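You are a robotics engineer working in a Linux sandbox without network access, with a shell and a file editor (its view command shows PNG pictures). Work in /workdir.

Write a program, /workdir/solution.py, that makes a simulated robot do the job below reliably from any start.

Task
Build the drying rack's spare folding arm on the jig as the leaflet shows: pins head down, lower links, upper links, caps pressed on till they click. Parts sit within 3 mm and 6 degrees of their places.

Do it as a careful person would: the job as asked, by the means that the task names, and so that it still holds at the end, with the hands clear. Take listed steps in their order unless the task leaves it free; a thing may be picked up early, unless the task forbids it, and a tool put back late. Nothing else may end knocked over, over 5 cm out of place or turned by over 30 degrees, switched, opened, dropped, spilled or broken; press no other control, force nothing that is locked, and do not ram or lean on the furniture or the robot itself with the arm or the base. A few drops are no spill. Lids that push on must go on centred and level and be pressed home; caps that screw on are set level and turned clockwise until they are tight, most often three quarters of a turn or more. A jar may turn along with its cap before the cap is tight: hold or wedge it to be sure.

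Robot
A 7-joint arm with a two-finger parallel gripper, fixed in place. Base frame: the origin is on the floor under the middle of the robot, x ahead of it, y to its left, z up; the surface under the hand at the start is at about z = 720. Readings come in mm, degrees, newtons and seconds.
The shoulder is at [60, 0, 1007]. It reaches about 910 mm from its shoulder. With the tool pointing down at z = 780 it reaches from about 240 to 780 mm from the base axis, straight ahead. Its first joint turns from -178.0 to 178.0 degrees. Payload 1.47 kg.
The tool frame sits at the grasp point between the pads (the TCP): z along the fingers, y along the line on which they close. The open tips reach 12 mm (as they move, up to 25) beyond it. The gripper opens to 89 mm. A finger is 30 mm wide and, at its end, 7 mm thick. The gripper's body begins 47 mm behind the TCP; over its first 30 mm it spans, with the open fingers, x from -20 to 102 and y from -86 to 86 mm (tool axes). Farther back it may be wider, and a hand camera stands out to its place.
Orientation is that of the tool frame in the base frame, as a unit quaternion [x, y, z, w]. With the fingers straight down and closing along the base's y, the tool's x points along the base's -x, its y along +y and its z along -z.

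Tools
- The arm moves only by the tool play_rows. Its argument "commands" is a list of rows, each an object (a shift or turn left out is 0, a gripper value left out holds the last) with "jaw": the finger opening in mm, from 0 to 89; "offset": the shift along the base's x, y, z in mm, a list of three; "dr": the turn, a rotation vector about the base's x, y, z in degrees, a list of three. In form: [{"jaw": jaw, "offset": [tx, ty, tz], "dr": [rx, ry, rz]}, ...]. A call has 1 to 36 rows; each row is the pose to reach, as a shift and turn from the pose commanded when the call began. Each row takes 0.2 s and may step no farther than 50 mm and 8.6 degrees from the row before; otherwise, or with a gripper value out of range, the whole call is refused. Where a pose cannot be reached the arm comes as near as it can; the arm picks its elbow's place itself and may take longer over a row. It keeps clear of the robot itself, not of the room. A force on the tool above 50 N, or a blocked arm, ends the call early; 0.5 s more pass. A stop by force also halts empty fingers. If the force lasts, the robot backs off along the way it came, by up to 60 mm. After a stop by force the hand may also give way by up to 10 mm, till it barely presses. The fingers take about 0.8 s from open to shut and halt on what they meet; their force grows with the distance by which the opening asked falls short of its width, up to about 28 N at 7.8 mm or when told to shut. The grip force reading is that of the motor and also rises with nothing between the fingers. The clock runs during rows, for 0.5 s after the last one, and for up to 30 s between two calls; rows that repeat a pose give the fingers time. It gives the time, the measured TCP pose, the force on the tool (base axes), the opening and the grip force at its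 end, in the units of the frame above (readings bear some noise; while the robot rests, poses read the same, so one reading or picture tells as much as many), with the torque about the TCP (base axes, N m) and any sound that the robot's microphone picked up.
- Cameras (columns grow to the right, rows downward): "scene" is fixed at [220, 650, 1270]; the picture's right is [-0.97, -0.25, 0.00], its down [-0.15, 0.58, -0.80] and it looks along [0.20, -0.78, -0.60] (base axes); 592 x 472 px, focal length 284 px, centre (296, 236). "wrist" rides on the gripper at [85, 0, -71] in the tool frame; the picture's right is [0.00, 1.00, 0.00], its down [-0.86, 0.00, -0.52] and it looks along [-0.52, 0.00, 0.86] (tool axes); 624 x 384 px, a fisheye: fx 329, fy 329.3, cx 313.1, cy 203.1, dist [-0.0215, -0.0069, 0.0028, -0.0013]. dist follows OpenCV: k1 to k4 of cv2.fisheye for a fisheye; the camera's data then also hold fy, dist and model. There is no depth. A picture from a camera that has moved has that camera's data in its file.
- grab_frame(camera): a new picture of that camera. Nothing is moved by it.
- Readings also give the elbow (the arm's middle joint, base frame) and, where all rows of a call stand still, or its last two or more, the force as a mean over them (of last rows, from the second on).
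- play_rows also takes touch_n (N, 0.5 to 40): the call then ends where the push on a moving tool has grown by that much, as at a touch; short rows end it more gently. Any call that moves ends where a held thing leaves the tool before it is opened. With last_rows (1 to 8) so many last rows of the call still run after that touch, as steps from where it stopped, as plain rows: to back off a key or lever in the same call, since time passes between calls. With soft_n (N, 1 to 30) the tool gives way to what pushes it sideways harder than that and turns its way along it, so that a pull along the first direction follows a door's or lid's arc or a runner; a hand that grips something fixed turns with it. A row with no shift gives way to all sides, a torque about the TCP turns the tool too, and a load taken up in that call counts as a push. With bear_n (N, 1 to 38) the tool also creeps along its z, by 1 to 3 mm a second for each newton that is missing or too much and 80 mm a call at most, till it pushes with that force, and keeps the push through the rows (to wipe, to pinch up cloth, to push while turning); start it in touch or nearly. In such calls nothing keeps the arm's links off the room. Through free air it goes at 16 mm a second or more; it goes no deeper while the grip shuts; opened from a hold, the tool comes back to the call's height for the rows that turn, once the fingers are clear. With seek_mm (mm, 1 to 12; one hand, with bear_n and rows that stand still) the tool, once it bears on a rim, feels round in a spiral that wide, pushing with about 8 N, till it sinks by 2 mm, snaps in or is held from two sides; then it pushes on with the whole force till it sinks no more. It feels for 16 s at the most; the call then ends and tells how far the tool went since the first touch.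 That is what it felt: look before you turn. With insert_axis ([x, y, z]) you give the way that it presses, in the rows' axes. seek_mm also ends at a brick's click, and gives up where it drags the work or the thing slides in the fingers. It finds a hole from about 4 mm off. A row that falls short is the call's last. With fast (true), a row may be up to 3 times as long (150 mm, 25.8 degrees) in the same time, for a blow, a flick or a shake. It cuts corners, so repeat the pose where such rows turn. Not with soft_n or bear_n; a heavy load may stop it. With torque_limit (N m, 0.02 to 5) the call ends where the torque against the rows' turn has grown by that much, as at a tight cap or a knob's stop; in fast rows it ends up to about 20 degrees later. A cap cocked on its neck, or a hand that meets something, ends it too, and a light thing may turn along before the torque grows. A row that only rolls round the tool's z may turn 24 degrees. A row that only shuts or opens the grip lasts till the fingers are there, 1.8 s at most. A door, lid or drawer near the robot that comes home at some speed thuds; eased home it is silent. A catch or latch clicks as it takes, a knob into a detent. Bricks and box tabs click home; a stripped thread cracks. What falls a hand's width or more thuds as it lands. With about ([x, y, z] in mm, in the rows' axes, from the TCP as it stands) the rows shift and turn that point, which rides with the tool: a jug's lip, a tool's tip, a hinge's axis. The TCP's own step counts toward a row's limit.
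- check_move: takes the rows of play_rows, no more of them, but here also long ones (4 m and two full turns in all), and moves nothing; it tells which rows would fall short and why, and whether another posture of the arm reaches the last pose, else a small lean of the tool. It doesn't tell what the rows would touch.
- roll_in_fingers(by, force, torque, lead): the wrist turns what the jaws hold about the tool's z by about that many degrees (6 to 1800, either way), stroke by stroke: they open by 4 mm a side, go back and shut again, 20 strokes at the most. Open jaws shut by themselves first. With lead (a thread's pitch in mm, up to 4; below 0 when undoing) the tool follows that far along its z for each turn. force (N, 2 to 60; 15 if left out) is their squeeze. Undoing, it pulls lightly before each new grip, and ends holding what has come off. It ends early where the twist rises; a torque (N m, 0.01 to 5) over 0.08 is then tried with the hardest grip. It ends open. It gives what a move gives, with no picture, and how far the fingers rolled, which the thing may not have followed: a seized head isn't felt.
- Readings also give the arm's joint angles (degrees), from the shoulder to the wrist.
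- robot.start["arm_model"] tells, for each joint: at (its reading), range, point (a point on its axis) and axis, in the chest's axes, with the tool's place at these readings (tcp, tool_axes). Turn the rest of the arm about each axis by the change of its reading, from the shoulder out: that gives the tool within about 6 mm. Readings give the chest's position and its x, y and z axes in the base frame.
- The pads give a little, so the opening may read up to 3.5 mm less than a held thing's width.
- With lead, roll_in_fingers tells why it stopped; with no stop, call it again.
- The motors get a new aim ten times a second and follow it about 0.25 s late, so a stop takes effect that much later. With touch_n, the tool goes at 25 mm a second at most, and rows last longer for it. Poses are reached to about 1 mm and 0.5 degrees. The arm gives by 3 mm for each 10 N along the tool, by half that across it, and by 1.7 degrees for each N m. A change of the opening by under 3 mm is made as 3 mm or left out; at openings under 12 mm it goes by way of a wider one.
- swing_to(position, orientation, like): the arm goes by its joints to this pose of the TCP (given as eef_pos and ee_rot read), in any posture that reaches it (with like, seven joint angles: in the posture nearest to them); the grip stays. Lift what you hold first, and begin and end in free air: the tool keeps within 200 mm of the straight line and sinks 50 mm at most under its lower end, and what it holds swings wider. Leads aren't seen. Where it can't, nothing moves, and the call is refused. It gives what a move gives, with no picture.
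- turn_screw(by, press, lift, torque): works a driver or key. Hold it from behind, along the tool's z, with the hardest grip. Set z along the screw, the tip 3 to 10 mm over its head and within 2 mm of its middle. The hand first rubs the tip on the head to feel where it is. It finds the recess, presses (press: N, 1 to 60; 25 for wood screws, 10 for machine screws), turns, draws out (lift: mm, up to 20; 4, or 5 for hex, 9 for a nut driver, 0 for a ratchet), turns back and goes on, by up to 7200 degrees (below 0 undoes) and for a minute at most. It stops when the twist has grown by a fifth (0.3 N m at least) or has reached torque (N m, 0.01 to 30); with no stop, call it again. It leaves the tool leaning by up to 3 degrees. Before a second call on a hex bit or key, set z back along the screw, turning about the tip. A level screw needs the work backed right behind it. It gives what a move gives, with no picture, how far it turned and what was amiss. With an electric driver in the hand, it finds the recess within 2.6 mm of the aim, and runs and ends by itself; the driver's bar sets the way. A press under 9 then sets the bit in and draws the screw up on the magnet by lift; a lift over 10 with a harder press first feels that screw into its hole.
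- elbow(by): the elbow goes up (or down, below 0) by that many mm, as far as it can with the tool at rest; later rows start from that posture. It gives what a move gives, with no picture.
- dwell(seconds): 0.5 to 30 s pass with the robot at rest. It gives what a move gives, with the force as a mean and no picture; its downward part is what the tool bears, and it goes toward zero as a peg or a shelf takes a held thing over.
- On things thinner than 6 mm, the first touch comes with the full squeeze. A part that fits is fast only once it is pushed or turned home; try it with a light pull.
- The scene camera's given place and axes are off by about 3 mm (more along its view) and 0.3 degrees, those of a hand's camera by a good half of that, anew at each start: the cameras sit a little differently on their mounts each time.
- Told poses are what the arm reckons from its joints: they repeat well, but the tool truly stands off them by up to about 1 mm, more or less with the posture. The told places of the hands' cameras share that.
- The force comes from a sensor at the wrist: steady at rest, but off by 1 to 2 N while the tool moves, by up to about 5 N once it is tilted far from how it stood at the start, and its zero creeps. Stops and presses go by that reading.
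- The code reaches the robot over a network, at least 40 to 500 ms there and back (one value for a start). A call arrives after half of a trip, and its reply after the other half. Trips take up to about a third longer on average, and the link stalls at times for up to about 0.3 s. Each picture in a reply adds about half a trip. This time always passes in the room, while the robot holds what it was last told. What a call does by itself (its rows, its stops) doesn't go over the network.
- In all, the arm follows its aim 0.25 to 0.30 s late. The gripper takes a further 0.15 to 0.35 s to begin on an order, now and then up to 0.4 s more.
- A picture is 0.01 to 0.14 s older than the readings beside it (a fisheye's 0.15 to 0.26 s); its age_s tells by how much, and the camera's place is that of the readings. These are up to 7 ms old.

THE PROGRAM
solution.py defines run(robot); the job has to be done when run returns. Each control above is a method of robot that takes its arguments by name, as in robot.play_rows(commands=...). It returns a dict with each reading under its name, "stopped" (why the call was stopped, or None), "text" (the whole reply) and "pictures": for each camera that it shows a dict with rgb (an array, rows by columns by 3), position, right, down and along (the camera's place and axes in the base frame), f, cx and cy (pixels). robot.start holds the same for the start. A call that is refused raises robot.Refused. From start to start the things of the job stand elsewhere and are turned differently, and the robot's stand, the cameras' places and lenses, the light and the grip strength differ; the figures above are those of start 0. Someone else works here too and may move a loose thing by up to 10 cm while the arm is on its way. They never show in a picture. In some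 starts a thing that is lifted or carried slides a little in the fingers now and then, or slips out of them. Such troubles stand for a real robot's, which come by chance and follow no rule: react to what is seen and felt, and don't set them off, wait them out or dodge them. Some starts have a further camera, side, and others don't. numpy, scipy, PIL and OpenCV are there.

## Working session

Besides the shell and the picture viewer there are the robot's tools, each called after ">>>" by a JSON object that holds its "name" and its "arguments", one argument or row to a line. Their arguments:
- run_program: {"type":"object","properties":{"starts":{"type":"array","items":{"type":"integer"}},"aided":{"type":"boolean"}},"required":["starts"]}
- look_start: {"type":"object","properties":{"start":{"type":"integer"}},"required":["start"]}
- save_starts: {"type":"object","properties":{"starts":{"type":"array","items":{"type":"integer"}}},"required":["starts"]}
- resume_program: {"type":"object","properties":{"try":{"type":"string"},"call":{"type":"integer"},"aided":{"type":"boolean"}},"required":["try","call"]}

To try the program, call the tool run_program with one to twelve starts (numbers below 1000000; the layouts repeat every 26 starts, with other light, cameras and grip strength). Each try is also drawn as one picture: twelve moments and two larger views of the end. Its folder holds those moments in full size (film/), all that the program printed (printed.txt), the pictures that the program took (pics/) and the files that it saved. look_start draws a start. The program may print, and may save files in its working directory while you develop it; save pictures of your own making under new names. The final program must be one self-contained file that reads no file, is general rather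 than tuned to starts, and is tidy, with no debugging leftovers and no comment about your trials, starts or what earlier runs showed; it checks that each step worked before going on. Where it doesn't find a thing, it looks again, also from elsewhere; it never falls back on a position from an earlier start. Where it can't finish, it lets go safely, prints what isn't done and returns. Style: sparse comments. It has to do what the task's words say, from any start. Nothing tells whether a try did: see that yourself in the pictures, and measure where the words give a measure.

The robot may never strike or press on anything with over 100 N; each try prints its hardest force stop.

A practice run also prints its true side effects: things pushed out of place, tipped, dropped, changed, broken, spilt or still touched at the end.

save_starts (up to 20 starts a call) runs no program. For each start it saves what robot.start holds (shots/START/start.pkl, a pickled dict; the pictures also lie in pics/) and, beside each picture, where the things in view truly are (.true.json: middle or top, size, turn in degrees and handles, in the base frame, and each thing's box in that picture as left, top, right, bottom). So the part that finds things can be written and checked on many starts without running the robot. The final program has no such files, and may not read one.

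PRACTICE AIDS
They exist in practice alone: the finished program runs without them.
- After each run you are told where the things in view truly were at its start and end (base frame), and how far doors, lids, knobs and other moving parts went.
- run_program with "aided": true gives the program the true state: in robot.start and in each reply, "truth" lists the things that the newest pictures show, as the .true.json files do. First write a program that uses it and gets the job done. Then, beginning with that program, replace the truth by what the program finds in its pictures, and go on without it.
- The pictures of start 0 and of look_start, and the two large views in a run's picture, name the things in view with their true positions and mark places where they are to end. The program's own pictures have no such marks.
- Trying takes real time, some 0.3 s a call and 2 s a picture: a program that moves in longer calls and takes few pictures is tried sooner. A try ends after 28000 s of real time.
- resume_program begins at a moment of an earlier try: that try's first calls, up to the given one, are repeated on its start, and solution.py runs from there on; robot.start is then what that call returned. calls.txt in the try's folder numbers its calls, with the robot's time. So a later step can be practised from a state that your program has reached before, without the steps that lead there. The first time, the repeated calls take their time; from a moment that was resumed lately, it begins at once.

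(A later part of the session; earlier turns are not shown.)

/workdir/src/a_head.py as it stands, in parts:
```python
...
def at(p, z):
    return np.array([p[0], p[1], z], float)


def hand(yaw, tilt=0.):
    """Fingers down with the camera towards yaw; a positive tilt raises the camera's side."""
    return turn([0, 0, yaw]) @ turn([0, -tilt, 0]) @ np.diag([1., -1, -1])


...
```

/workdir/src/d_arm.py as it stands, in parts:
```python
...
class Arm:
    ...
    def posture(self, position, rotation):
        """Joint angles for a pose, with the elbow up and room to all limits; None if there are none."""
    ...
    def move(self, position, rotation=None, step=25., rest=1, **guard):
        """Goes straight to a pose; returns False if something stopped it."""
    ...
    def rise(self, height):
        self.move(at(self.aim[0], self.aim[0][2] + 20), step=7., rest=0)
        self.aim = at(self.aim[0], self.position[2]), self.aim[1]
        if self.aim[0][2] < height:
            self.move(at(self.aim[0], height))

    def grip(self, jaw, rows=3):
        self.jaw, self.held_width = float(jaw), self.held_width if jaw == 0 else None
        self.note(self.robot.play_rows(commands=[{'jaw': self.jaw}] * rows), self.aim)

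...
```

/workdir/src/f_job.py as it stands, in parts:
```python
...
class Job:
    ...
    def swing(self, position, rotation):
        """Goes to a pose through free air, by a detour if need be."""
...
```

```bash
cd /workdir; echo == 18; sed -n '/inspect cap/,$p' runs/017_start18/log.txt | grep -v '^3[0-9] ' | grep -v ' jig ' | cut -c1-150; echo == 15;  grep -v '^3[0-9] ' runs/017_start15/log.txt | grep -v -e ' jig ' -e verify -e install -e 'held.*tilt 0' | cut -c1-150 | sed -n '9,200p'
```

```text
== 18
248 inspect cap [ 482.  -239.5  727. ] t0 y0 s0.37 (err [0.  0.5 0. ] T0) cost 0/0 yaw 350 z 748.0 open 34 ready
251   lower 748.00 short 0.50 F [ 0.  -0.3  0.1]
254   take cap 18.90 [-0.2  0.  20.5]
257   held cap true-prior [ 0.2  0.4 -0.6] after [ 0.2  0.4 -0.6] tilt 0
260   lower 787.50 short 3.20 F [0.1 0.  0.6]
273   push [644.7  20.1 787.7] clicks 0 peak 41.90
273   install cap True
281   verify cap True
285   lower 798.00 short 4.40 F [ 0.1 -0.1  0.7]
293   push [643.8  20.  801.2] clicks 1 peak 25.80
295   press_home True
301 inspect cap [496.2 345.3 727. ] t0 y0 s0.37 (err [0.2 0.3 0. ] T0) cost 0/0 yaw 10 z 748.0 open 34 ready
304   lower 748.00 short 0.30 F [ 0.1  0.  -0.2]
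307   take cap 18.90 [-0.3  0.  21.3]
310   held cap true-prior [-0.1  0.  -0.4] after [-0.1  0.  -0.4] tilt 0
313   lower 788.30 short 3.60 F [0.1 0.2 0.5]
325   push [589.5  80.5 787.7] clicks 1 peak 41.40
325   install cap True
334 inspect cap [ 413.1 -242.2  727. ] t0 y0 s0.34 (err [ 0.1 -0.2  0. ] T0) cost 0/0 yaw 90 z 748.0 open 34 ready
337   lower 748.00 short 0.20 F [0.  0.  0.1]
340   take cap 18.90 [-0.3  0.  21.3]
343   held cap true-prior [ 0.3  0.5 -0.1] after [ 0.3  0.5 -0.1] tilt 0
346   lower 788.30 short 3.50 F [-0.2  0.   0.8]
350   push [588.6 -39.8 790.5] clicks 3 peak 14.00
350   install cap True
362 inspect cap [529.3 199.2 727. ] t180 y-180 s0.41 (err [ 0.3 -0.8  0. ] T180) cost 2/0 yaw 90 z 747.5 open 34 
365   lower 747.50 short 0.30 F [0.1 0.1 0. ]
369   take cap 34.10 None
378 inspect cap [436.3 223.9 727. ] t180 y-180 s0.41 cost 0/0 yaw 160 z 747.5 open 34 
381   lower 747.50 short 0.00 F [-0.1  0.2  0. ]
384   take cap 17.60 [-10.   0.  21.]
384   aside cap tilt 71.00 [408.   13.4 747.5]
387   lower 742.48 short 4.42 F [0.  0.6 0.3]
396 inspect cap [407.1  22.4 729.4] t90 y86 s0.41 (err [ 0.1 -1.6  0.4] T86) cost 0/0 yaw 86 z 746.9 open 34 
399   lower 746.90 short -0.10 F [-0.3  0.3  0. ]
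402   take cap 18.90 [-11.4   0.   17.4]
402   aside cap tilt 70.00 [408.   17.6 746.4]
405   lower 741.44 short 3.26 F [0.  0.3 0.3]
414 inspect cap [408.1  27.5 727. ] t0 y0 s0.41 (err [0.1 0.5 0. ] T0) cost 0/0 yaw 0 z 748.0 open 34 ready
417   lower 748.00 short -0.10 F [0.1 0.4 0.1]
420   take cap 18.90 [-0.1  0.  21.1]
423   held cap true-prior [ 0.4 -0.3 -0.1] after [ 0.4 -0.3 -0.1] tilt 0
426   lower 788.10 short 3.50 F [-0.1  0.4  0.5]
430   push [533.9  20.2 790.3] clicks 4 peak 13.00
430   install cap True
== 15
82   lower 778.50 short 2.60 F [-0.2 -0.1  0.3]
96 inspect pin [451.  191.1 733. ] t0 y0 s0.58 (err [1.  0.1 0. ] T0) cost 6/6 yaw 20 z 760.0 open 26 ready
99   lower 760.00 short 0.50 F [-0.1 -0.2  0. ]
102   take pin 8.00 [ 0.1  0.  27.4]
108   lower 783.40 short 3.00 F [0.  0.  0.6]
124 inspect pin [641.9  77.5 726.7] t103 y-90 s0.67 (err [ 1.9 -0.5  0.7] T102) cost 9/0 yaw -90 z 746.2 open 22 
127   lower 746.20 short 10.00 F [ 0.1 -0.1  0.5]
129   take pin 22.40 None
137 inspect pin [641.9  77.5 726.7] t103 y-91 s0.67 (err [ 1.9 -0.5  0.7] T102) cost 39/27 yaw 89 z 746.2 open 22 
140   lower 746.20 short -0.10 F [ 0.  -0.1  0.2]
143   take pin 15.60 [-2.8 -0.  19.6]
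143   aside pin tilt 0.00 [382.  -87.2 746.3]
146   lower 741.32 short 9.58 F [ 0.  -0.1  0.1]
155 inspect pin [383.4 -90.1 726.7] t103 y-92 s0.67 (err [ 1.4 -1.1  0.7] T103) cost 0/0 yaw -92 z 746.2 open 28 
158   lower 746.20 short 0.30 F [-0.1 -0.1  0.2]
161   take pin 7.60 [-9.4 -0.  19.8]
161   aside pin tilt 72.00 [382.  -74.1 750.3]
164   lower 745.29 short 5.11 F [0.  0.  0.5]
173 inspect pin [381.4 -79.  733. ] t0 y0 s0.67 (err [1.4 0.  0. ] T0) cost 0/0 yaw 270 z 755.0 open 26 ready
176   lower 755.00 short 0.30 F [ 0.  -0.1  0.3]
179   take pin 8.00 [ 0.1  0.  22.3]
185   lower 778.30 short 8.20 F [-0.2 -0.2  0.1]
186   seek [482.2 -81.5 781.6] [-0.3  0.2  0.9] [-1.4, -0.7, 0.2] None stopped in row 3: it sank and bears again, or
197 inspect link [579.4 215.  746. ] t90 y90 s0.77 (err [1.4 0.  0.5] T0) cost 3/3 yaw -90 z 765.0 open 36 ready
200   lower 765.00 short 0.10 F [-0.1 -0.3  0. ]
203   take link 19.90 [-26.7  -0.   19.4]
209   lower 773.30 short 2.90 F [-0.8  0.   0.5]
217 inspect link [634.3 214.4 746. ] t90 y90 s0.74 (err [ 1.3 -0.6  0.5] T0) cost 3/3 yaw 90 z 765.0 open 36 ready
220   lower 765.00 short 0.10 F [ 0.  -0.3  0. ]
223   take link 19.90 [-27.4   0.   19.1]
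226   held link true-prior [1.7 0.2 1.4] after [1.7 0.2 1.4] tilt 2
229   lower 773.10 short 4.90 F [-0.7  0.2  0.7]
237 inspect link [ 570.6 -400.5  746. ] t90 y94 s0.71 (err [ 0.6 -1.5  0.5] T0) cost 3/3 yaw -86 z 765.0 open 36 ready
240   lower 765.00 short 0.10 F [-0.1 -0.2 -0.1]
243 STOP stopped in row 1: the held thing left the tool; the commanded pose is now the measured one [ 572.8 -427.6  790.6]
243 DROPPED at [ 572.8 -427.6  790.6]
248 inspect link [ 625.6 -395.8  746. ] t90 y94 s0.73 (err [ 0.6 -0.8  0.5] T0) cost 3/3 yaw -86 z 765.0 open 36 ready
251   lower 765.00 short -0.40 F [-0.2  0.   0.1]
254   take link 19.90 [-26.7   0.   18.8]
255 STOP the held thing left the tool; the commanded pose is now the measured one [ 652.5 -284.5  840.1]
255 DROPPED at [ 652.5 -284.5  840.1]
262 inspect link [ 662.3 -304.   734. ] t90 y-86 s0.73 (err [0.3 7.  9.5] T0) cost 30/30 yaw 94 z 753.0 open 36 
265   lower 753.00 short -0.50 F [-0.3  0.   0.1]
269   take link 35.90 None
272 inspect link [ 571.6 -400.3  746. ] t90 y94 s0.71 (err [ 0.6 -0.3  0.5] T0) cost 4/3 yaw -86 z 765.0 open 36 ready
275   lower 765.00 short 0.00 F [-0.2  0.   0.1]
278   take link 19.90 [-26.9   0.   19.1]
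281   held link true-prior [-0.1  1.3  3.8] after [ 1.1  1.3 -0.6] tilt 5
281   SLID [-1.1 -0.   4.4] 2.45
284   lower 781.30 short 2.90 F [-0.6 -0.1  0.5]
292 inspect link [ 662.6 -309.   729.7] t89 y95 s0.73 (err [0.6 2.  5.2] T0) cost 30/30 yaw 95 z 750.2 open 36 
295   lower 750.23 short -0.23 F [-0.6 -0.2  0. ]
299   take link 35.90 None
302 inspect link [ 666.1 -311.8  725. ] t90 y92 s0.73 (err [ 1.1 -0.8  0.5] T0) cost 30/30 yaw 92 z 745.8 open 36 
305   lower 745.80 short 0.60 F [-0.6  0.   0. ]
308   take link 19.90 [-68.1  -0.   21. ]
308   aside link tilt 0.24 [382.  -22.  746.3]
311   lower 741.32 short 4.78 F [-0.6  0.1 -0.5]
317 inspect link [382.5 -90.  725. ] t90 y90 s0.73 (err [ 1.5 -0.   0.5] T0) cost 0/0 yaw 90 z 745.8 open 36 ready
320   lower 745.80 short -0.20 F [-0.5 -0.1  0. ]
323   take link 19.90 [-29.6  -0.   20.9]
329   lower 779.90 short 3.20 F [-0.6 -0.2  0.2]
340 inspect cap [ 527.1 -381.7  736. ] t0 y0 s0.67 (err [ 0.1 -0.7  0. ] T0) cost 0/0 yaw 320 z 757.0 open 34 ready
343   lower 757.00 short -0.20 F [-0.5 -0.2  0.1]
346   take cap 18.80 [-0.3  0.  20.9]
352   lower 787.90 short 3.50 F [-0.7 -0.1  0.6]
356   push [594.8 -80.9 790.1] clicks 1 peak 13.60
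365 inspect cap [ 453.7 -404.9  736. ] t0 y0 s0.62 (err [ 0.7 -0.9  0. ] T0) cost 0/0 yaw 320 z 757.0 open 34 ready
368   lower 757.00 short -0.20 F [-0.5 -0.1 -0.1]
371   take cap 18.80 [-0.   0.  20.8]
377   lower 787.80 short 3.40 F [-0.4  0.   0.3]
381   push [540.  -21.  789.9] clicks 2 peak 14.10
390 inspect cap [453.6 343.4 727. ] t0 y0 s0.50 (err [ 1.6 -0.6  0. ] T0) cost 0/0 yaw 120 z 748.0 open 34 ready
393   lower 748.00 short -0.30 F [-0.6 -0.1 -0.2]
397   take cap 34.00 None
406 inspect cap [571.9  89.9 729.4] t90 y-94 s0.48 (err [1.9 0.9 0.4] T86) cost 54/42 yaw 176 z 758.4 open 28 
409   lower 758.40 short 4.80 F [-0.6  0.   0.4]
411   take cap 27.90 None
422 inspect cap [455.  431.4 727. ] t0 y0 s0.50 (err [2.  0.4 0. ] T0) cost 0/0 yaw 250 z 748.0 open 34 ready
425   lower 748.00 short 0.00 F [-0.5  0.  -0.1]
428   take cap 18.80 [ 0.4  0.  21.1]
434   lower 788.10 short 3.40 F [-0.5 -0.1  0.3]
440   push [ 539.3 -141.1  789.9] clicks 3 peak 21.10
449 inspect cap [571.9  89.4 729.4] t90 y80 s0.48 (err [1.9 0.4 0.4] T86) cost 68/36 yaw 360 z 755.4 open 22 
452   lower 755.40 short 0.70 F [-0.4 -0.2  0.3]
455   take cap 14.80 [-0.4  0.  27. ]
455   aside cap tilt 0.00 [382.  -89.6 756.4]
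458   lower 751.40 short 5.00 F [-0.3 -0.3  0. ]
470 inspect cap [380.7 -90.4 729.4] t90 y1 s0.48 (err [-0.3 -0.4  0.4] T86) cost 0/0 yaw 1 z 746.9 open 34 
473   lower 746.90 short -0.40 F [-0.4 -0.2  0. ]
476   take cap 18.80 [-11.1   0.   17.4]
476   aside cap tilt 70.00 [ 382.  -102.6  746.1]
479   lower 741.13 short 3.87 F [-0.6 -0.2  0.4]
490 inspect cap [383.3 -91.1 727. ] t0 y0 s0.48 (err [ 1.3 -1.1  0. ] T0) cost 0/0 yaw 350 z 748.0 open 34 ready
493   lower 748.00 short 0.30 F [-0.5 -0.3 -0.1]
496   take cap 18.80 [ 0.   0.  21.4]
502   lower 788.40 short 3.70 F [-0.5 -0.2  0.7]
512   push [485.6 -80.7 788.3] clicks 3 peak 40.30
524   lower 798.00 short 5.20 F [-1.  -0.1  0.4]
531   push [484.5 -80.8 801.8] clicks 4 peak 29.20
533   press_home True
```

```bash
cd /workdir && echo == 21;  grep -v '^3[0-9] ' runs/017_start21/log.txt | grep -v -e ' jig ' -e verify -e 'install.*True' -e 'held.*tilt 0' -e link | cut -c1-150 | sed -n '9,200p'
```

```text
== 21
95 inspect pin [641.8 402.5 726.7] t103 y92 s0.31 (err [-0.2  0.5  0.7] T103) cost 27/27 yaw 272 z 746.2 open 26 
98   lower 746.20 short 0.20 F [0.1 0.2 0.2]
101   take pin 15.70 [ 3.   0.  19.7]
101   aside pin tilt 0.00 [408.  -27.  746.4]
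104   lower 741.40 short 5.20 F [ 0.1 -0.1  0.3]
113 inspect pin [407.7 -29.8 726.7] t103 y91 s0.31 (err [-0.3  0.2  0.7] T103) cost 0/0 yaw 91 z 746.2 open 28 
116   lower 746.20 short 0.00 F [-0.3 -0.1  0.1]
119   take pin 7.50 [-9.4  0.  19.6]
119   aside pin tilt 72.00 [408.  -45.7 750.2]
122   lower 745.22 short 5.48 F [ 0.6 -0.2 -0.1]
131 inspect pin [407.5 -35.7 733. ] t0 y0 s0.31 (err [-0.5  0.3  0. ] T0) cost 0/0 yaw 90 z 755.0 open 26 ready
134   lower 755.00 short -0.20 F [ 0.1 -0.3  0.5]
137   take pin 8.10 [-0.   0.  21.8]
143   lower 777.80 short 2.70 F [-0.6 -0.3  0.7]
157 inspect pin [635.7 134.1 726.7] t103 y-91 s0.46 (err [-0.3 -0.9  0.7] T103) cost 45/45 yaw -1 z 758.4 open 20 
160   lower 758.37 short -0.27 F [-0.2 -0.1  0.1]
164   take pin 20.00 None
170 inspect pin [636.  133.4 726.7] t103 y-91 s0.46 (err [-1.  -0.6  0.7] T103) cost 77/45 yaw -1 z 758.4 open 20 
173   lower 758.37 short 0.03 F [-0.3 -0.1  0.6]
177   take pin 20.00 None
183 inspect pin [636.3 133.4 726.7] t103 y-91 s0.46 (err [-0.7  0.4  0.7] T103) cost 106/45 yaw -1 z 758.4 open 20 
186   lower 758.37 short -0.17 F [-0.3 -0.1  0.4]
190   take pin 20.00 None
196 inspect pin [637.  133.1 726.7] t103 y-91 s0.46 (err [-1.   0.1  0.7] T103) cost 137/45 yaw -1 z 758.4 open 15 
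199   lower 758.37 short -0.47 F [0.3 0.3 0. ]
203   take pin 14.80 None
209 inspect pin [639.7 132.8 726.7] t103 y-92 s0.46 (err [-1.3 -0.2  0.7] T103) cost 50/45 yaw -2 z 758.4 open 15 
212   lower 758.37 short -0.57 F [0.  0.4 0.2]
215   take pin 6.10 [-6.5 10.  28.9]
215   aside pin tilt 0.00 [418.  -36.5 756.8]
218   lower 751.83 short 6.37 F [0.  0.3 0.5]
227 inspect pin [408.  -30.5 726.7] t103 y-180 s0.46 (err [-1.   0.5  0.7] T103) cost 25/25 yaw 0 z 746.7 open 28 
230   lower 746.67 short 0.13 F [0.  0.3 0.2]
233   take pin 15.70 [-9.9  0.  20.1]
233   aside pin tilt 0.00 [408.  -20.1 746.9]
236   lower 741.89 short 4.91 F [0.2 0.2 0.1]
245 inspect pin [407.7 -29.6 726.7] t103 y-90 s0.46 (err [-0.3  0.4  0.7] T103) cost 0/0 yaw -90 z 746.2 open 28 
248   lower 746.20 short 0.00 F [0.6 0.3 0.3]
251   take pin 7.50 [-9.3  0.  19.6]
251   aside pin tilt 72.00 [408.  -14.2 750.1]
254   lower 745.07 short 5.13 F [-0.1 -0.8  1.5]
266 inspect pin [408.  -22.5 733. ] t0 y0 s0.46 (err [-1.   0.5  0. ] T0) cost 0/0 yaw 270 z 755.0 open 26 ready
269   lower 755.00 short -0.20 F [0.2 0.1 0.1]
272   take pin 8.10 [ 0.4  0.  21.8]
278   lower 777.80 short 3.00 F [0.2 0.4 0.7]
292   lower 765.00 short -0.20 F [0.2 0.  0.4]
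301   lower 772.90 short 3.20 F [-0.6  0.3  1.2]
312   lower 765.00 short 0.10 F [0.1 0.2 0.4]
321   lower 773.00 short 3.20 F [ 0.  -0.2  0.9]
332   lower 765.00 short 0.10 F [-0.2  0.3  0.1]
341   lower 778.20 short 2.90 F [ 0.1 -0.1  1. ]
352   lower 765.00 short -0.40 F [-0.1  0.3  0.4]
361   lower 777.70 short 3.10 F [-0.4  0.2  0.6]
372 inspect cap [ 451.3 -323.2  727. ] t0 y0 s0.41 (err [-0.7 -0.2  0. ] T0) cost 0/0 yaw 320 z 748.0 open 34 ready
375   lower 748.00 short 0.00 F [0.1 0.  0.5]
378   take cap 18.80 [ 0.7  0.  21. ]
384   lower 788.00 short 3.70 F [0.4 0.1 0.8]
390   push [642.8 -30.3 790. ] clicks 1 peak 17.60
399 inspect cap [ 452.9 -393.9  727. ] t0 y0 s0.47 (err [-1.1  0.1  0. ] T0) cost 0/0 yaw 320 z 748.0 open 34 ready
402   lower 748.00 short -0.50 F [0.6 0.2 0. ]
405   take cap 18.80 [-0.4 -0.  20.6]
411   lower 787.60 short 3.70 F [ 0.  -0.1  1.1]
419   push [588.1  29.8 787.3] clicks 2 peak 23.90
430 inspect cap [723.5 232.4 729.4] t90 y-5 s0.39 (err [-2.5  0.4  0.4] T86) cost 30/25 yaw 175 z 746.9 open 34 
433   lower 746.90 short 0.50 F [ 0.  -0.1  0.3]
436   take cap 18.80 [ 5.9 -0.  18.1]
436   aside cap tilt 0.00 [408.  -35.9 747.5]
439   lower 742.53 short 4.77 F [0.3 0.  0.5]
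448 inspect cap [407.1 -29.7 727. ] t0 y0 s0.39 (err [-0.9  1.3 -2. ] T86) cost 0/0 yaw 270 z 748.0 open 34 ready
451   lower 748.00 short -0.50 F [ 0.  -0.2  0.1]
454   take cap 18.80 [ 0.2  0.  20.6]
457   held cap true-prior [ 1.8  0.1 -2. ] after [ 1.8  0.1 -2. ] tilt 86
460   lower 787.60 short 11.50 F [ 0.2 -0.1  0.8]
461   seek [589.2 -95.7 797. ] [-0.1 -4.1  8.4] [0.9, -5.4, -2.1] None None
466   held cap true-prior [ 2.1  0.1 -2.6] after [ 2.1  0.1 -2.6] tilt 89
469   lower 787.60 short 11.30 F [0.1 0.1 0.9]
470   seek [591.1 -94.8 797.1] [-3.7 -4.2  8.1] [2.7, -4.8, -1.9] None None
475   held cap true-prior [ 1.5 -0.3 -3.8] after [ 1.5 -0.3 -3.8] tilt 95
478   lower 787.60 short 10.50 F [0.1 0.3 0.5]
479   seek [593.3 -96.5 796.9] [-4.7 -0.7  8.4] [4.4, -6.2, -1.2] None None
481   install cap False
481   aside cap tilt -0.08 [408.  -30.1 747.6]
484   lower 742.60 short 4.20 F [ 0.  -0.1  0.3]
496 inspect cap [407.3 -31.2 729.4] t90 y93 s0.39 (err [-0.7 -1.2  0.4] T86) cost 0/0 yaw 93 z 746.9 open 34 
499   lower 746.90 short 0.50 F [-0.2  0.1  0.2]
502   take cap 18.80 [-10.8   0.   17.2]
502   aside cap tilt 70.00 [408.  -42.4 745.8]
505   lower 740.83 short 4.27 F [ 0.6  0.5 -0.2]
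516 inspect cap [406.6 -33.  727. ] t0 y0 s0.39 (err [-0.4  0.   0. ] T0) cost 0/0 yaw 0 z 748.0 open 34 ready
519   lower 748.00 short 0.40 F [0.2 0.1 0.2]
522   take cap 18.80 [ 0.2  0.  21.2]
528   lower 788.20 short 3.50 F [-0.3  0.1  0.4]
535   push [587.7 -90.1 789.8] clicks 3 peak 24.00
544 inspect cap [517.2 391.7 727. ] t0 y0 s0.43 (err [-0.8 -0.3  0. ] T0) cost 5/0 yaw 270 z 748.0 open 34 ready
547   lower 748.00 short -0.10 F [-0.2  0.1 -0.2]
550   take cap 18.80 [ 9.   0.  21.1]
556   lower 788.10 short 3.80 F [-0.1  0.2  0.9]
564   push [524.6 -29.9 787.1] clicks 4 peak 26.10
```

```bash
cd /workdir && cp runs/017_start18/solution.py /tmp/sol17.py && cat > solution.py <<'E'
import numpy as np
def run(robot):
    r = robot.start
    def show(n, r): print(n, r['eef_pos'], r['ft_force'], r['grip_width'], r.get('heard'), r['stopped'])
    def truth():
        for t in robot.grab_frame(camera='wrist')['truth']:
            if abs(t['centre'][0] - 589) < 20 and abs(t['centre'][1] - 80) < 20: print('  ', t['name'], t['centre'], t['tilt'], t['foot_top_z'])
    show('start', r)
    show('back', robot.play_rows(commands=[{'jaw': 29}] * 5)); truth()
    show('shut', robot.play_rows(commands=[{'jaw': 0}] * 4))
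    show('up', robot.play_rows(commands=[{'jaw': 0, 'offset': [0, 0, .7 * k]} for k in range(1, 9)])); truth()
E
```

```text
(no output)
```

>>> {"name": "resume_program", "arguments": {
  "try": "017_start18",
  "call": 325,
  "aided": true
}}

```text
start 18: the program ran to its end; ended at 596 s after 5 calls; force stops 0; side effects: lazy link is still touched; lazy cap is still touched; picture: runs/018_start18/film.png
truly, at the start (base frame, mm): pivot pin middle [703.0, 165.0, 733.0], turned 120.0 degrees; pivot pin middle [607.0, 304.0, 742.0], turned 121.0 degrees; pivot pin middle [561.0, -269.0, 742.0], turned -117.0 degrees; pivot pin middle [611.0, -142.0, 733.0], turned 167.0 degrees; flat link middle [644.0, 342.0, 743.0], turned -92.0 degrees; flat link middle [628.0, -275.0, 743.0], turned -90.0 degrees; flat link middle [699.0, 340.0, 743.0], turned -92.0 degrees; flat link middle [683.0, -275.0, 743.0], turned -90.0 degrees; pin cap middle [496.0, 345.0, 727.0], turned -138.0 degrees; pin cap middle [529.0, 200.0, 727.0], turned 22.0 degrees; pin cap middle [413.0, -242.0, 727.0], turned -136.0 degrees; pin cap middle [482.0, -240.0, 727.0], turned 38.0 degrees; green parts board middle [624.0, 342.0, 730.0], turned -92.0 degrees; link jig middle [588.0, 20.0, 736.0], turned -90.0 degrees
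truly, at the end (base frame, mm): pivot pin middle [588.0, -40.0, 759.0], turned 141.0 degrees; pivot pin middle [533.0, 20.0, 759.0], turned 145.0 degrees; flat link middle [588.0, -40.0, 754.0], turned -48.0 degrees; flat link middle [588.0, 81.0, 758.0], turned -48.0 degrees; flat link middle [588.0, -40.0, 760.0], turned -132.0 degrees; flat link middle [588.0, 81.0, 763.0], turned -132.0 degrees; pin cap middle [588.0, 80.0, 774.0], turned -156.0 degrees; pin cap middle [529.0, 200.0, 727.0], turned 22.0 degrees; pin cap middle [413.0, -242.0, 727.0], turned -136.0 degrees; pin cap middle [643.0, 20.0, 772.0], turned 65.0 degrees; link jig middle [588.0, 20.0, 736.0], turned -90.0 degrees; green parts board middle [624.0, 342.0, 730.0], turned -92.0 degrees; blue parts board middle [608.0, -275.0, 730.0], turned -90.0 degrees; folding arm leaflet middle [919.0, 338.0, 853.0], turned -87.0 degrees
start [589.5, 80.6, 787.8] [-0.9, -0.4, 2.7] 18.9 None None
back [589.4, 80.6, 787.2] [0.2, 0.3, 0.9] 29.2 snap None
   pivot pin [588.0, 80.0, 759.0] 0 [746.0, 772.0]
   flat link [588.0, 80.0, 754.0] 0 [752.0, 757.0]
   flat link [589.0, 79.0, 759.0] 0 [757.0, 762.0]
   pin cap [589.0, 80.0, 771.0] 0 [763.0, 778.0]
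shut [589.8, 80.1, 787.4] [-0.2, -0.8, 2.7] 18.5 None None
up [589.2, 80.2, 791.1] [0.1, -0.6, -1.9] 18.5 None None
   pivot pin [588.0, 80.0, 763.0] 1 [750.0, 776.0]
   flat link [588.0, 81.0, 758.0] 1 [754.0, 762.0]
   flat link [588.0, 81.0, 763.0] 1 [760.0, 766.0]
   pin cap [588.0, 80.0, 774.0] 1 [767.0, 782.0]
```

```bash
cd /workdir && cat > solution.py <<'E'
import numpy as np
def run(robot):
    r = robot.start
    def show(n, r): print(n, r['eef_pos'], r['ft_force'], r['ft_torque'], r['grip_width'], r['stopped'] and r['stopped'][:30])
    show('start', r)
    show('down', robot.play_rows(commands=[{'jaw': 22, 'offset': [0, 0, -1.5 * k]} for k in (1, 2, 2)]))
    for t in robot.grab_frame(camera='wrist')['truth']:
        if t['centre'][0] > 530 and abs(t['centre'][1] - 80) < 200: print('  ', t['name'], t['centre'], t['yaw'], t['size'])
E
grep '^3[0-9] survey' runs/017_start15/log.txt
```

```text
37 survey 1 jig [539.2 -80.8 752. ] -0.09 mount [-1.6 -0.9 -1.2 -0.1  0.1  0.1] [array([ 551.4, -403.2]), array([560. , 214.2])]
```

>>> {"name": "resume_program", "arguments": {
  "try": "017_start15",
  "call": 127,
  "aided": true
}}

```text
start 15: the program ran to its end; ended at 222 s after 2 calls; force stops 0; side effects: lazy jig is still touched; picture: runs/019_start15/film.png
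truly, at the start (base frame, mm): pivot pin middle [450.0, 191.0, 733.0], turned -35.0 degrees; pivot pin middle [640.0, 78.0, 726.0], turned -18.0 degrees; pivot pin middle [497.0, -439.0, 742.0], turned 143.0 degrees; pivot pin middle [610.0, -254.0, 733.0], turned -88.0 degrees; flat link middle [578.0, 215.0, 743.0], turned -90.0 degrees; flat link middle [570.0, -399.0, 743.0], turned -86.0 degrees; flat link middle [633.0, 215.0, 743.0], turned -90.0 degrees; flat link middle [625.0, -395.0, 743.0], turned -86.0 degrees; pin cap middle [570.0, 89.0, 729.0], turned 173.0 degrees; pin cap middle [452.0, 344.0, 727.0], turned 0.0 degrees; pin cap middle [453.0, -404.0, 736.0], turned -152.0 degrees; pin cap middle [527.0, -381.0, 736.0], turned 102.0 degrees; link jig middle [538.0, -80.0, 736.0], turned -90.0 degrees; green parts board middle [558.0, 215.0, 730.0], turned -90.0 degrees
truly, at the end (base frame, mm): pivot pin middle [640.0, 78.0, 726.0], turned -18.0 degrees; pivot pin middle [538.0, -20.0, 759.0], turned -176.0 degrees; flat link middle [578.0, 215.0, 743.0], turned -90.0 degrees; flat link middle [570.0, -399.0, 743.0], turned -86.0 degrees; flat link middle [633.0, 215.0, 743.0], turned -90.0 degrees; flat link middle [625.0, -395.0, 743.0], turned -86.0 degrees; pin cap middle [570.0, 89.0, 729.0], turned 173.0 degrees; pin cap middle [453.0, -404.0, 736.0], turned -152.0 degrees; pin cap middle [527.0, -381.0, 736.0], turned 102.0 degrees; green parts board middle [558.0, 215.0, 730.0], turned -90.0 degrees; link jig middle [538.0, -80.0, 736.0], turned -90.0 degrees; folding arm leaflet middle [825.0, 221.0, 853.0], turned -93.0 degrees; blue t-shirt middle [589.0, 513.0, 752.0], its own corners (two of the hem, then the upper outer ends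) [[593.0, 434.0, 721.0], [585.0, 506.0, 721.0], [687.0, 562.0, 721.0], [512.0, 458.0, 721.0]], the middle of its top edge [611.0, 597.0, 725.0], 20% lying open
start [642.2, 67.7, 756.1] [0.1, -0.1, 0.5] [0.03, 0.01, -0.01] 22.0 stopped in row 12: the force o
down [642.3, 67.7, 756.1] [-0.4, -0.4, 4.5] [0.01, 0.11, 0.0] 22.4 None
   pivot pin [640.0, 78.0, 726.0] -18.0 [16.0, 16.0, 26.0]
   pivot pin [538.0, -20.0, 759.0] -176.0 [16.0, 16.0, 26.0]
   pivot pin [593.0, -80.0, 759.0] -14.0 [16.0, 16.0, 26.0]
   flat link [578.0, 215.0, 743.0] -90.0 [182.0, 20.0, 5.0]
   flat link [633.0, 215.0, 743.0] -90.0 [182.0, 20.0, 5.0]
   pin cap [570.0, 89.0, 729.0] 173.0 [19.0, 19.0, 14.0]
   green parts board [558.0, 215.0, 730.0] -90.0 [230.0, 200.0, 21.0]
   link jig [538.0, -80.0, 736.0] -90.0 [300.0, 160.0, 32.0]
   folding arm leaflet [825.0, 221.0, 853.0] -93.0 [420.0, 193.0, 265.0]
```

```bash
cd /workdir && (cd src; cat a_head.py b_view.py c_find.py d_arm.py e_plan.py f_job.py) > solution.py && cat >> solution.py <<'E'

def run(robot):
    arm = Arm(robot)
    arm.grip(0)
    for yaw, jaw in ((0, 0), (90, 0), (-90, 0), (90, 22)):
        arm.jaw = float(jaw)
        p = np.array([420., 20, 825]); arm.swing(p, hand(yaw), arm.posture(p, hand(yaw)))
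        arm.grip(jaw)
        out = []
        for tips, edge in ((730.5, 458), (727, 458), (722.5, 458), (742, 469), (734, 469)):
            x0 = edge - 24. - jaw / 2
            arm.move(np.array([420., 20, tips + 25]), step=8.)
            arm.move(np.array([x0, 20, tips + 25]), step=8.)
            arm.move(np.array([x0 + 22, 20, tips + 25]), step=.7, touch_n=2.)
            out.append('%.1f:%.1f' % ((732 if edge == 458 else 752) - (arm.position[2] - 25), edge - arm.position[0] - arm.width / 2 * (yaw != 0)))
            arm.move(np.array([420., 20, tips + 25]), step=8.)
        print(yaw, jaw, arm.width, out)
        arm.rise(825)
E
```

```text
(no output)
```

>>> {"name": "run_program", "arguments": {
  "starts": [0],
  "aided": true
}}

```text
start 0: the program ran to its end; ended at 214 s after 97 calls; force stops 0; side effects: none; picture: runs/020_start0/film.png
truly, at the start (base frame, mm): pivot pin middle [477.0, 273.0, 742.0], turned 90.0 degrees; pivot pin middle [529.0, 203.0, 742.0], turned 11.0 degrees; pivot pin middle [371.0, -247.0, 733.0], turned 127.0 degrees; pivot pin middle [529.0, -210.0, 742.0], turned 78.0 degrees; flat link middle [591.0, 312.0, 743.0], turned -95.0 degrees; flat link middle [578.0, -275.0, 743.0], turned -90.0 degrees; flat link middle [646.0, 307.0, 743.0], turned -95.0 degrees; flat link middle [633.0, -275.0, 743.0], turned -90.0 degrees; pin cap middle [447.0, 330.0, 727.0], turned -22.0 degrees; pin cap middle [555.0, 360.0, 736.0], turned 127.0 degrees; pin cap middle [527.0, -351.0, 736.0], turned -136.0 degrees; pin cap middle [463.0, -266.0, 736.0], turned 15.0 degrees; blue parts board middle [558.0, -275.0, 730.0], turned -90.0 degrees; link jig middle [538.0, 20.0, 736.0], turned -90.0 degrees
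truly, at the end (base frame, mm): pivot pin middle [477.0, 273.0, 742.0], turned 90.0 degrees; pivot pin middle [529.0, 203.0, 742.0], turned 11.0 degrees; pivot pin middle [371.0, -247.0, 733.0], turned 127.0 degrees; flat link middle [591.0, 312.0, 743.0], turned -95.0 degrees; flat link middle [578.0, -275.0, 743.0], turned -90.0 degrees; flat link middle [646.0, 307.0, 743.0], turned -95.0 degrees; flat link middle [633.0, -275.0, 743.0], turned -90.0 degrees; pin cap middle [447.0, 330.0, 727.0], turned -22.0 degrees; pin cap middle [555.0, 360.0, 736.0], turned 127.0 degrees; pin cap middle [463.0, -266.0, 736.0], turned 15.0 degrees; link jig middle [538.0, 20.0, 736.0], turned -90.0 degrees; blue parts board middle [558.0, -275.0, 730.0], turned -90.0 degrees; green parts board middle [572.0, 314.0, 730.0], turned -95.0 degrees
0 0 0.0 ['1.4:15.3', '5.5:15.2', '9.7:15.1', '9.8:15.2', '18.6:26.2']
90 0 0.0 ['1.6:6.9', '4.8:13.4', '9.6:13.4', '10.0:12.5', '18.5:17.8']
-90 0 0.0 ['1.7:7.1', '5.3:13.4', '9.1:13.3', '9.7:12.7', '18.5:17.9']
90 22 22.0 ['1.2:8.1', '5.7:14.3', '9.2:14.2', '9.9:13.5', '18.2:18.5']
```

```bash
cd /workdir && (cd src; cat a_head.py b_view.py c_find.py d_arm.py e_plan.py f_job.py) > solution.py && cat >> solution.py <<'E'

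def run(robot):
    arm = Arm(robot)
    arm.grip(0)
    def touch(name, x, y, yaw, top, jaw=0):
        p = np.array([x, y, 815.]); arm.swing(p, hand(yaw), arm.posture(p, hand(yaw)))
        if jaw != arm.jaw: arm.grip(jaw)
        arm.move(at(p, top + 25 + 8), step=10.)
        arm.move(at(p, top + 25 - 24), step=.9, touch_n=2.)
        print(name, arm.position - [0, 0, 25])
        arm.rise(815)
    touch('table', 420, 20, 90, 720)
    touch('plate', 500, 110, 90, 737)
    touch('board', 500, -310, 90, 729)
    touch('socket', 483, 20, 0, 752)
    for d in (8.5, 10, 12, 14.5, 16):
        touch('plate edge %s' % d, 458 - d, 110, 90, 737)
    for jaw in (22, 36):
        touch('table jaw %d' % jaw, 400, 20, 90, 720, jaw)
    arm.grip(0)
    for tips in (748, 745, 741, 738):
        p = np.array([440., 20, 815]); arm.swing(p, hand(90), arm.posture(p, hand(90)))
        arm.move(at(p, tips + 25), step=8.)
        arm.move(np.array([466., 20, tips + 25]), step=.8, touch_n=2.)
        print('depth %.1f: %.1f' % (777 - arm.position[2], 469 - arm.position[0]))
        arm.move(at(p, tips + 25), step=8.); arm.rise(815)
E
```

```text
(no output)
```

>>> {"name": "run_program", "arguments": {
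  "starts": [0],
  "aided": true
}}

```text
start 0: the program ran to its end; ended at 181 s after 83 calls; force stops 0; side effects: none; picture: runs/021_start0/film.png
truly, at the start (base frame, mm): pivot pin middle [477.0, 273.0, 742.0], turned 90.0 degrees; pivot pin middle [529.0, 203.0, 742.0], turned 11.0 degrees; pivot pin middle [371.0, -247.0, 733.0], turned 127.0 degrees; pivot pin middle [529.0, -210.0, 742.0], turned 78.0 degrees; flat link middle [591.0, 312.0, 743.0], turned -95.0 degrees; flat link middle [578.0, -275.0, 743.0], turned -90.0 degrees; flat link middle [646.0, 307.0, 743.0], turned -95.0 degrees; flat link middle [633.0, -275.0, 743.0], turned -90.0 degrees; pin cap middle [447.0, 330.0, 727.0], turned -22.0 degrees; pin cap middle [555.0, 360.0, 736.0], turned 127.0 degrees; pin cap middle [527.0, -351.0, 736.0], turned -136.0 degrees; pin cap middle [463.0, -266.0, 736.0], turned 15.0 degrees; blue parts board middle [558.0, -275.0, 730.0], turned -90.0 degrees; link jig middle [538.0, 20.0, 736.0], turned -90.0 degrees
truly, at the end (base frame, mm): pivot pin middle [477.0, 273.0, 742.0], turned 90.0 degrees; pivot pin middle [529.0, 203.0, 742.0], turned 11.0 degrees; flat link middle [591.0, 312.0, 743.0], turned -95.0 degrees; flat link middle [578.0, -275.0, 743.0], turned -90.0 degrees; flat link middle [646.0, 307.0, 743.0], turned -95.0 degrees; flat link middle [633.0, -275.0, 743.0], turned -90.0 degrees; pin cap middle [447.0, 330.0, 727.0], turned -22.0 degrees; pin cap middle [555.0, 360.0, 736.0], turned 127.0 degrees; pin cap middle [463.0, -266.0, 736.0], turned 15.0 degrees; link jig middle [538.0, 20.0, 736.0], turned -90.0 degrees; blue parts board middle [558.0, -275.0, 730.0], turned -90.0 degrees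; green parts board middle [572.0, 314.0, 730.0], turned -95.0 degrees
table [420.1  20.4 719.4]
plate [500.2 110.1 737.4]
board [ 500.3 -310.1  728.2]
socket [483.   19.9 751.5]
plate edge 8.5 [449.4 110.2 729.5]
plate edge 10 [448.  109.8 729.4]
plate edge 12 [445.7 110.5 729.5]
plate edge 14.5 [443.8 109.8 719.3]
plate edge 16 [442.3 109.9 719.5]
table jaw 22 [400.2  19.9 720. ]
table jaw 36 [400.5  20.3 719.5]
depth 4.3: 6.0
depth 7.2: 6.1
depth 10.7: 12.6
depth 13.8: 12.6
```

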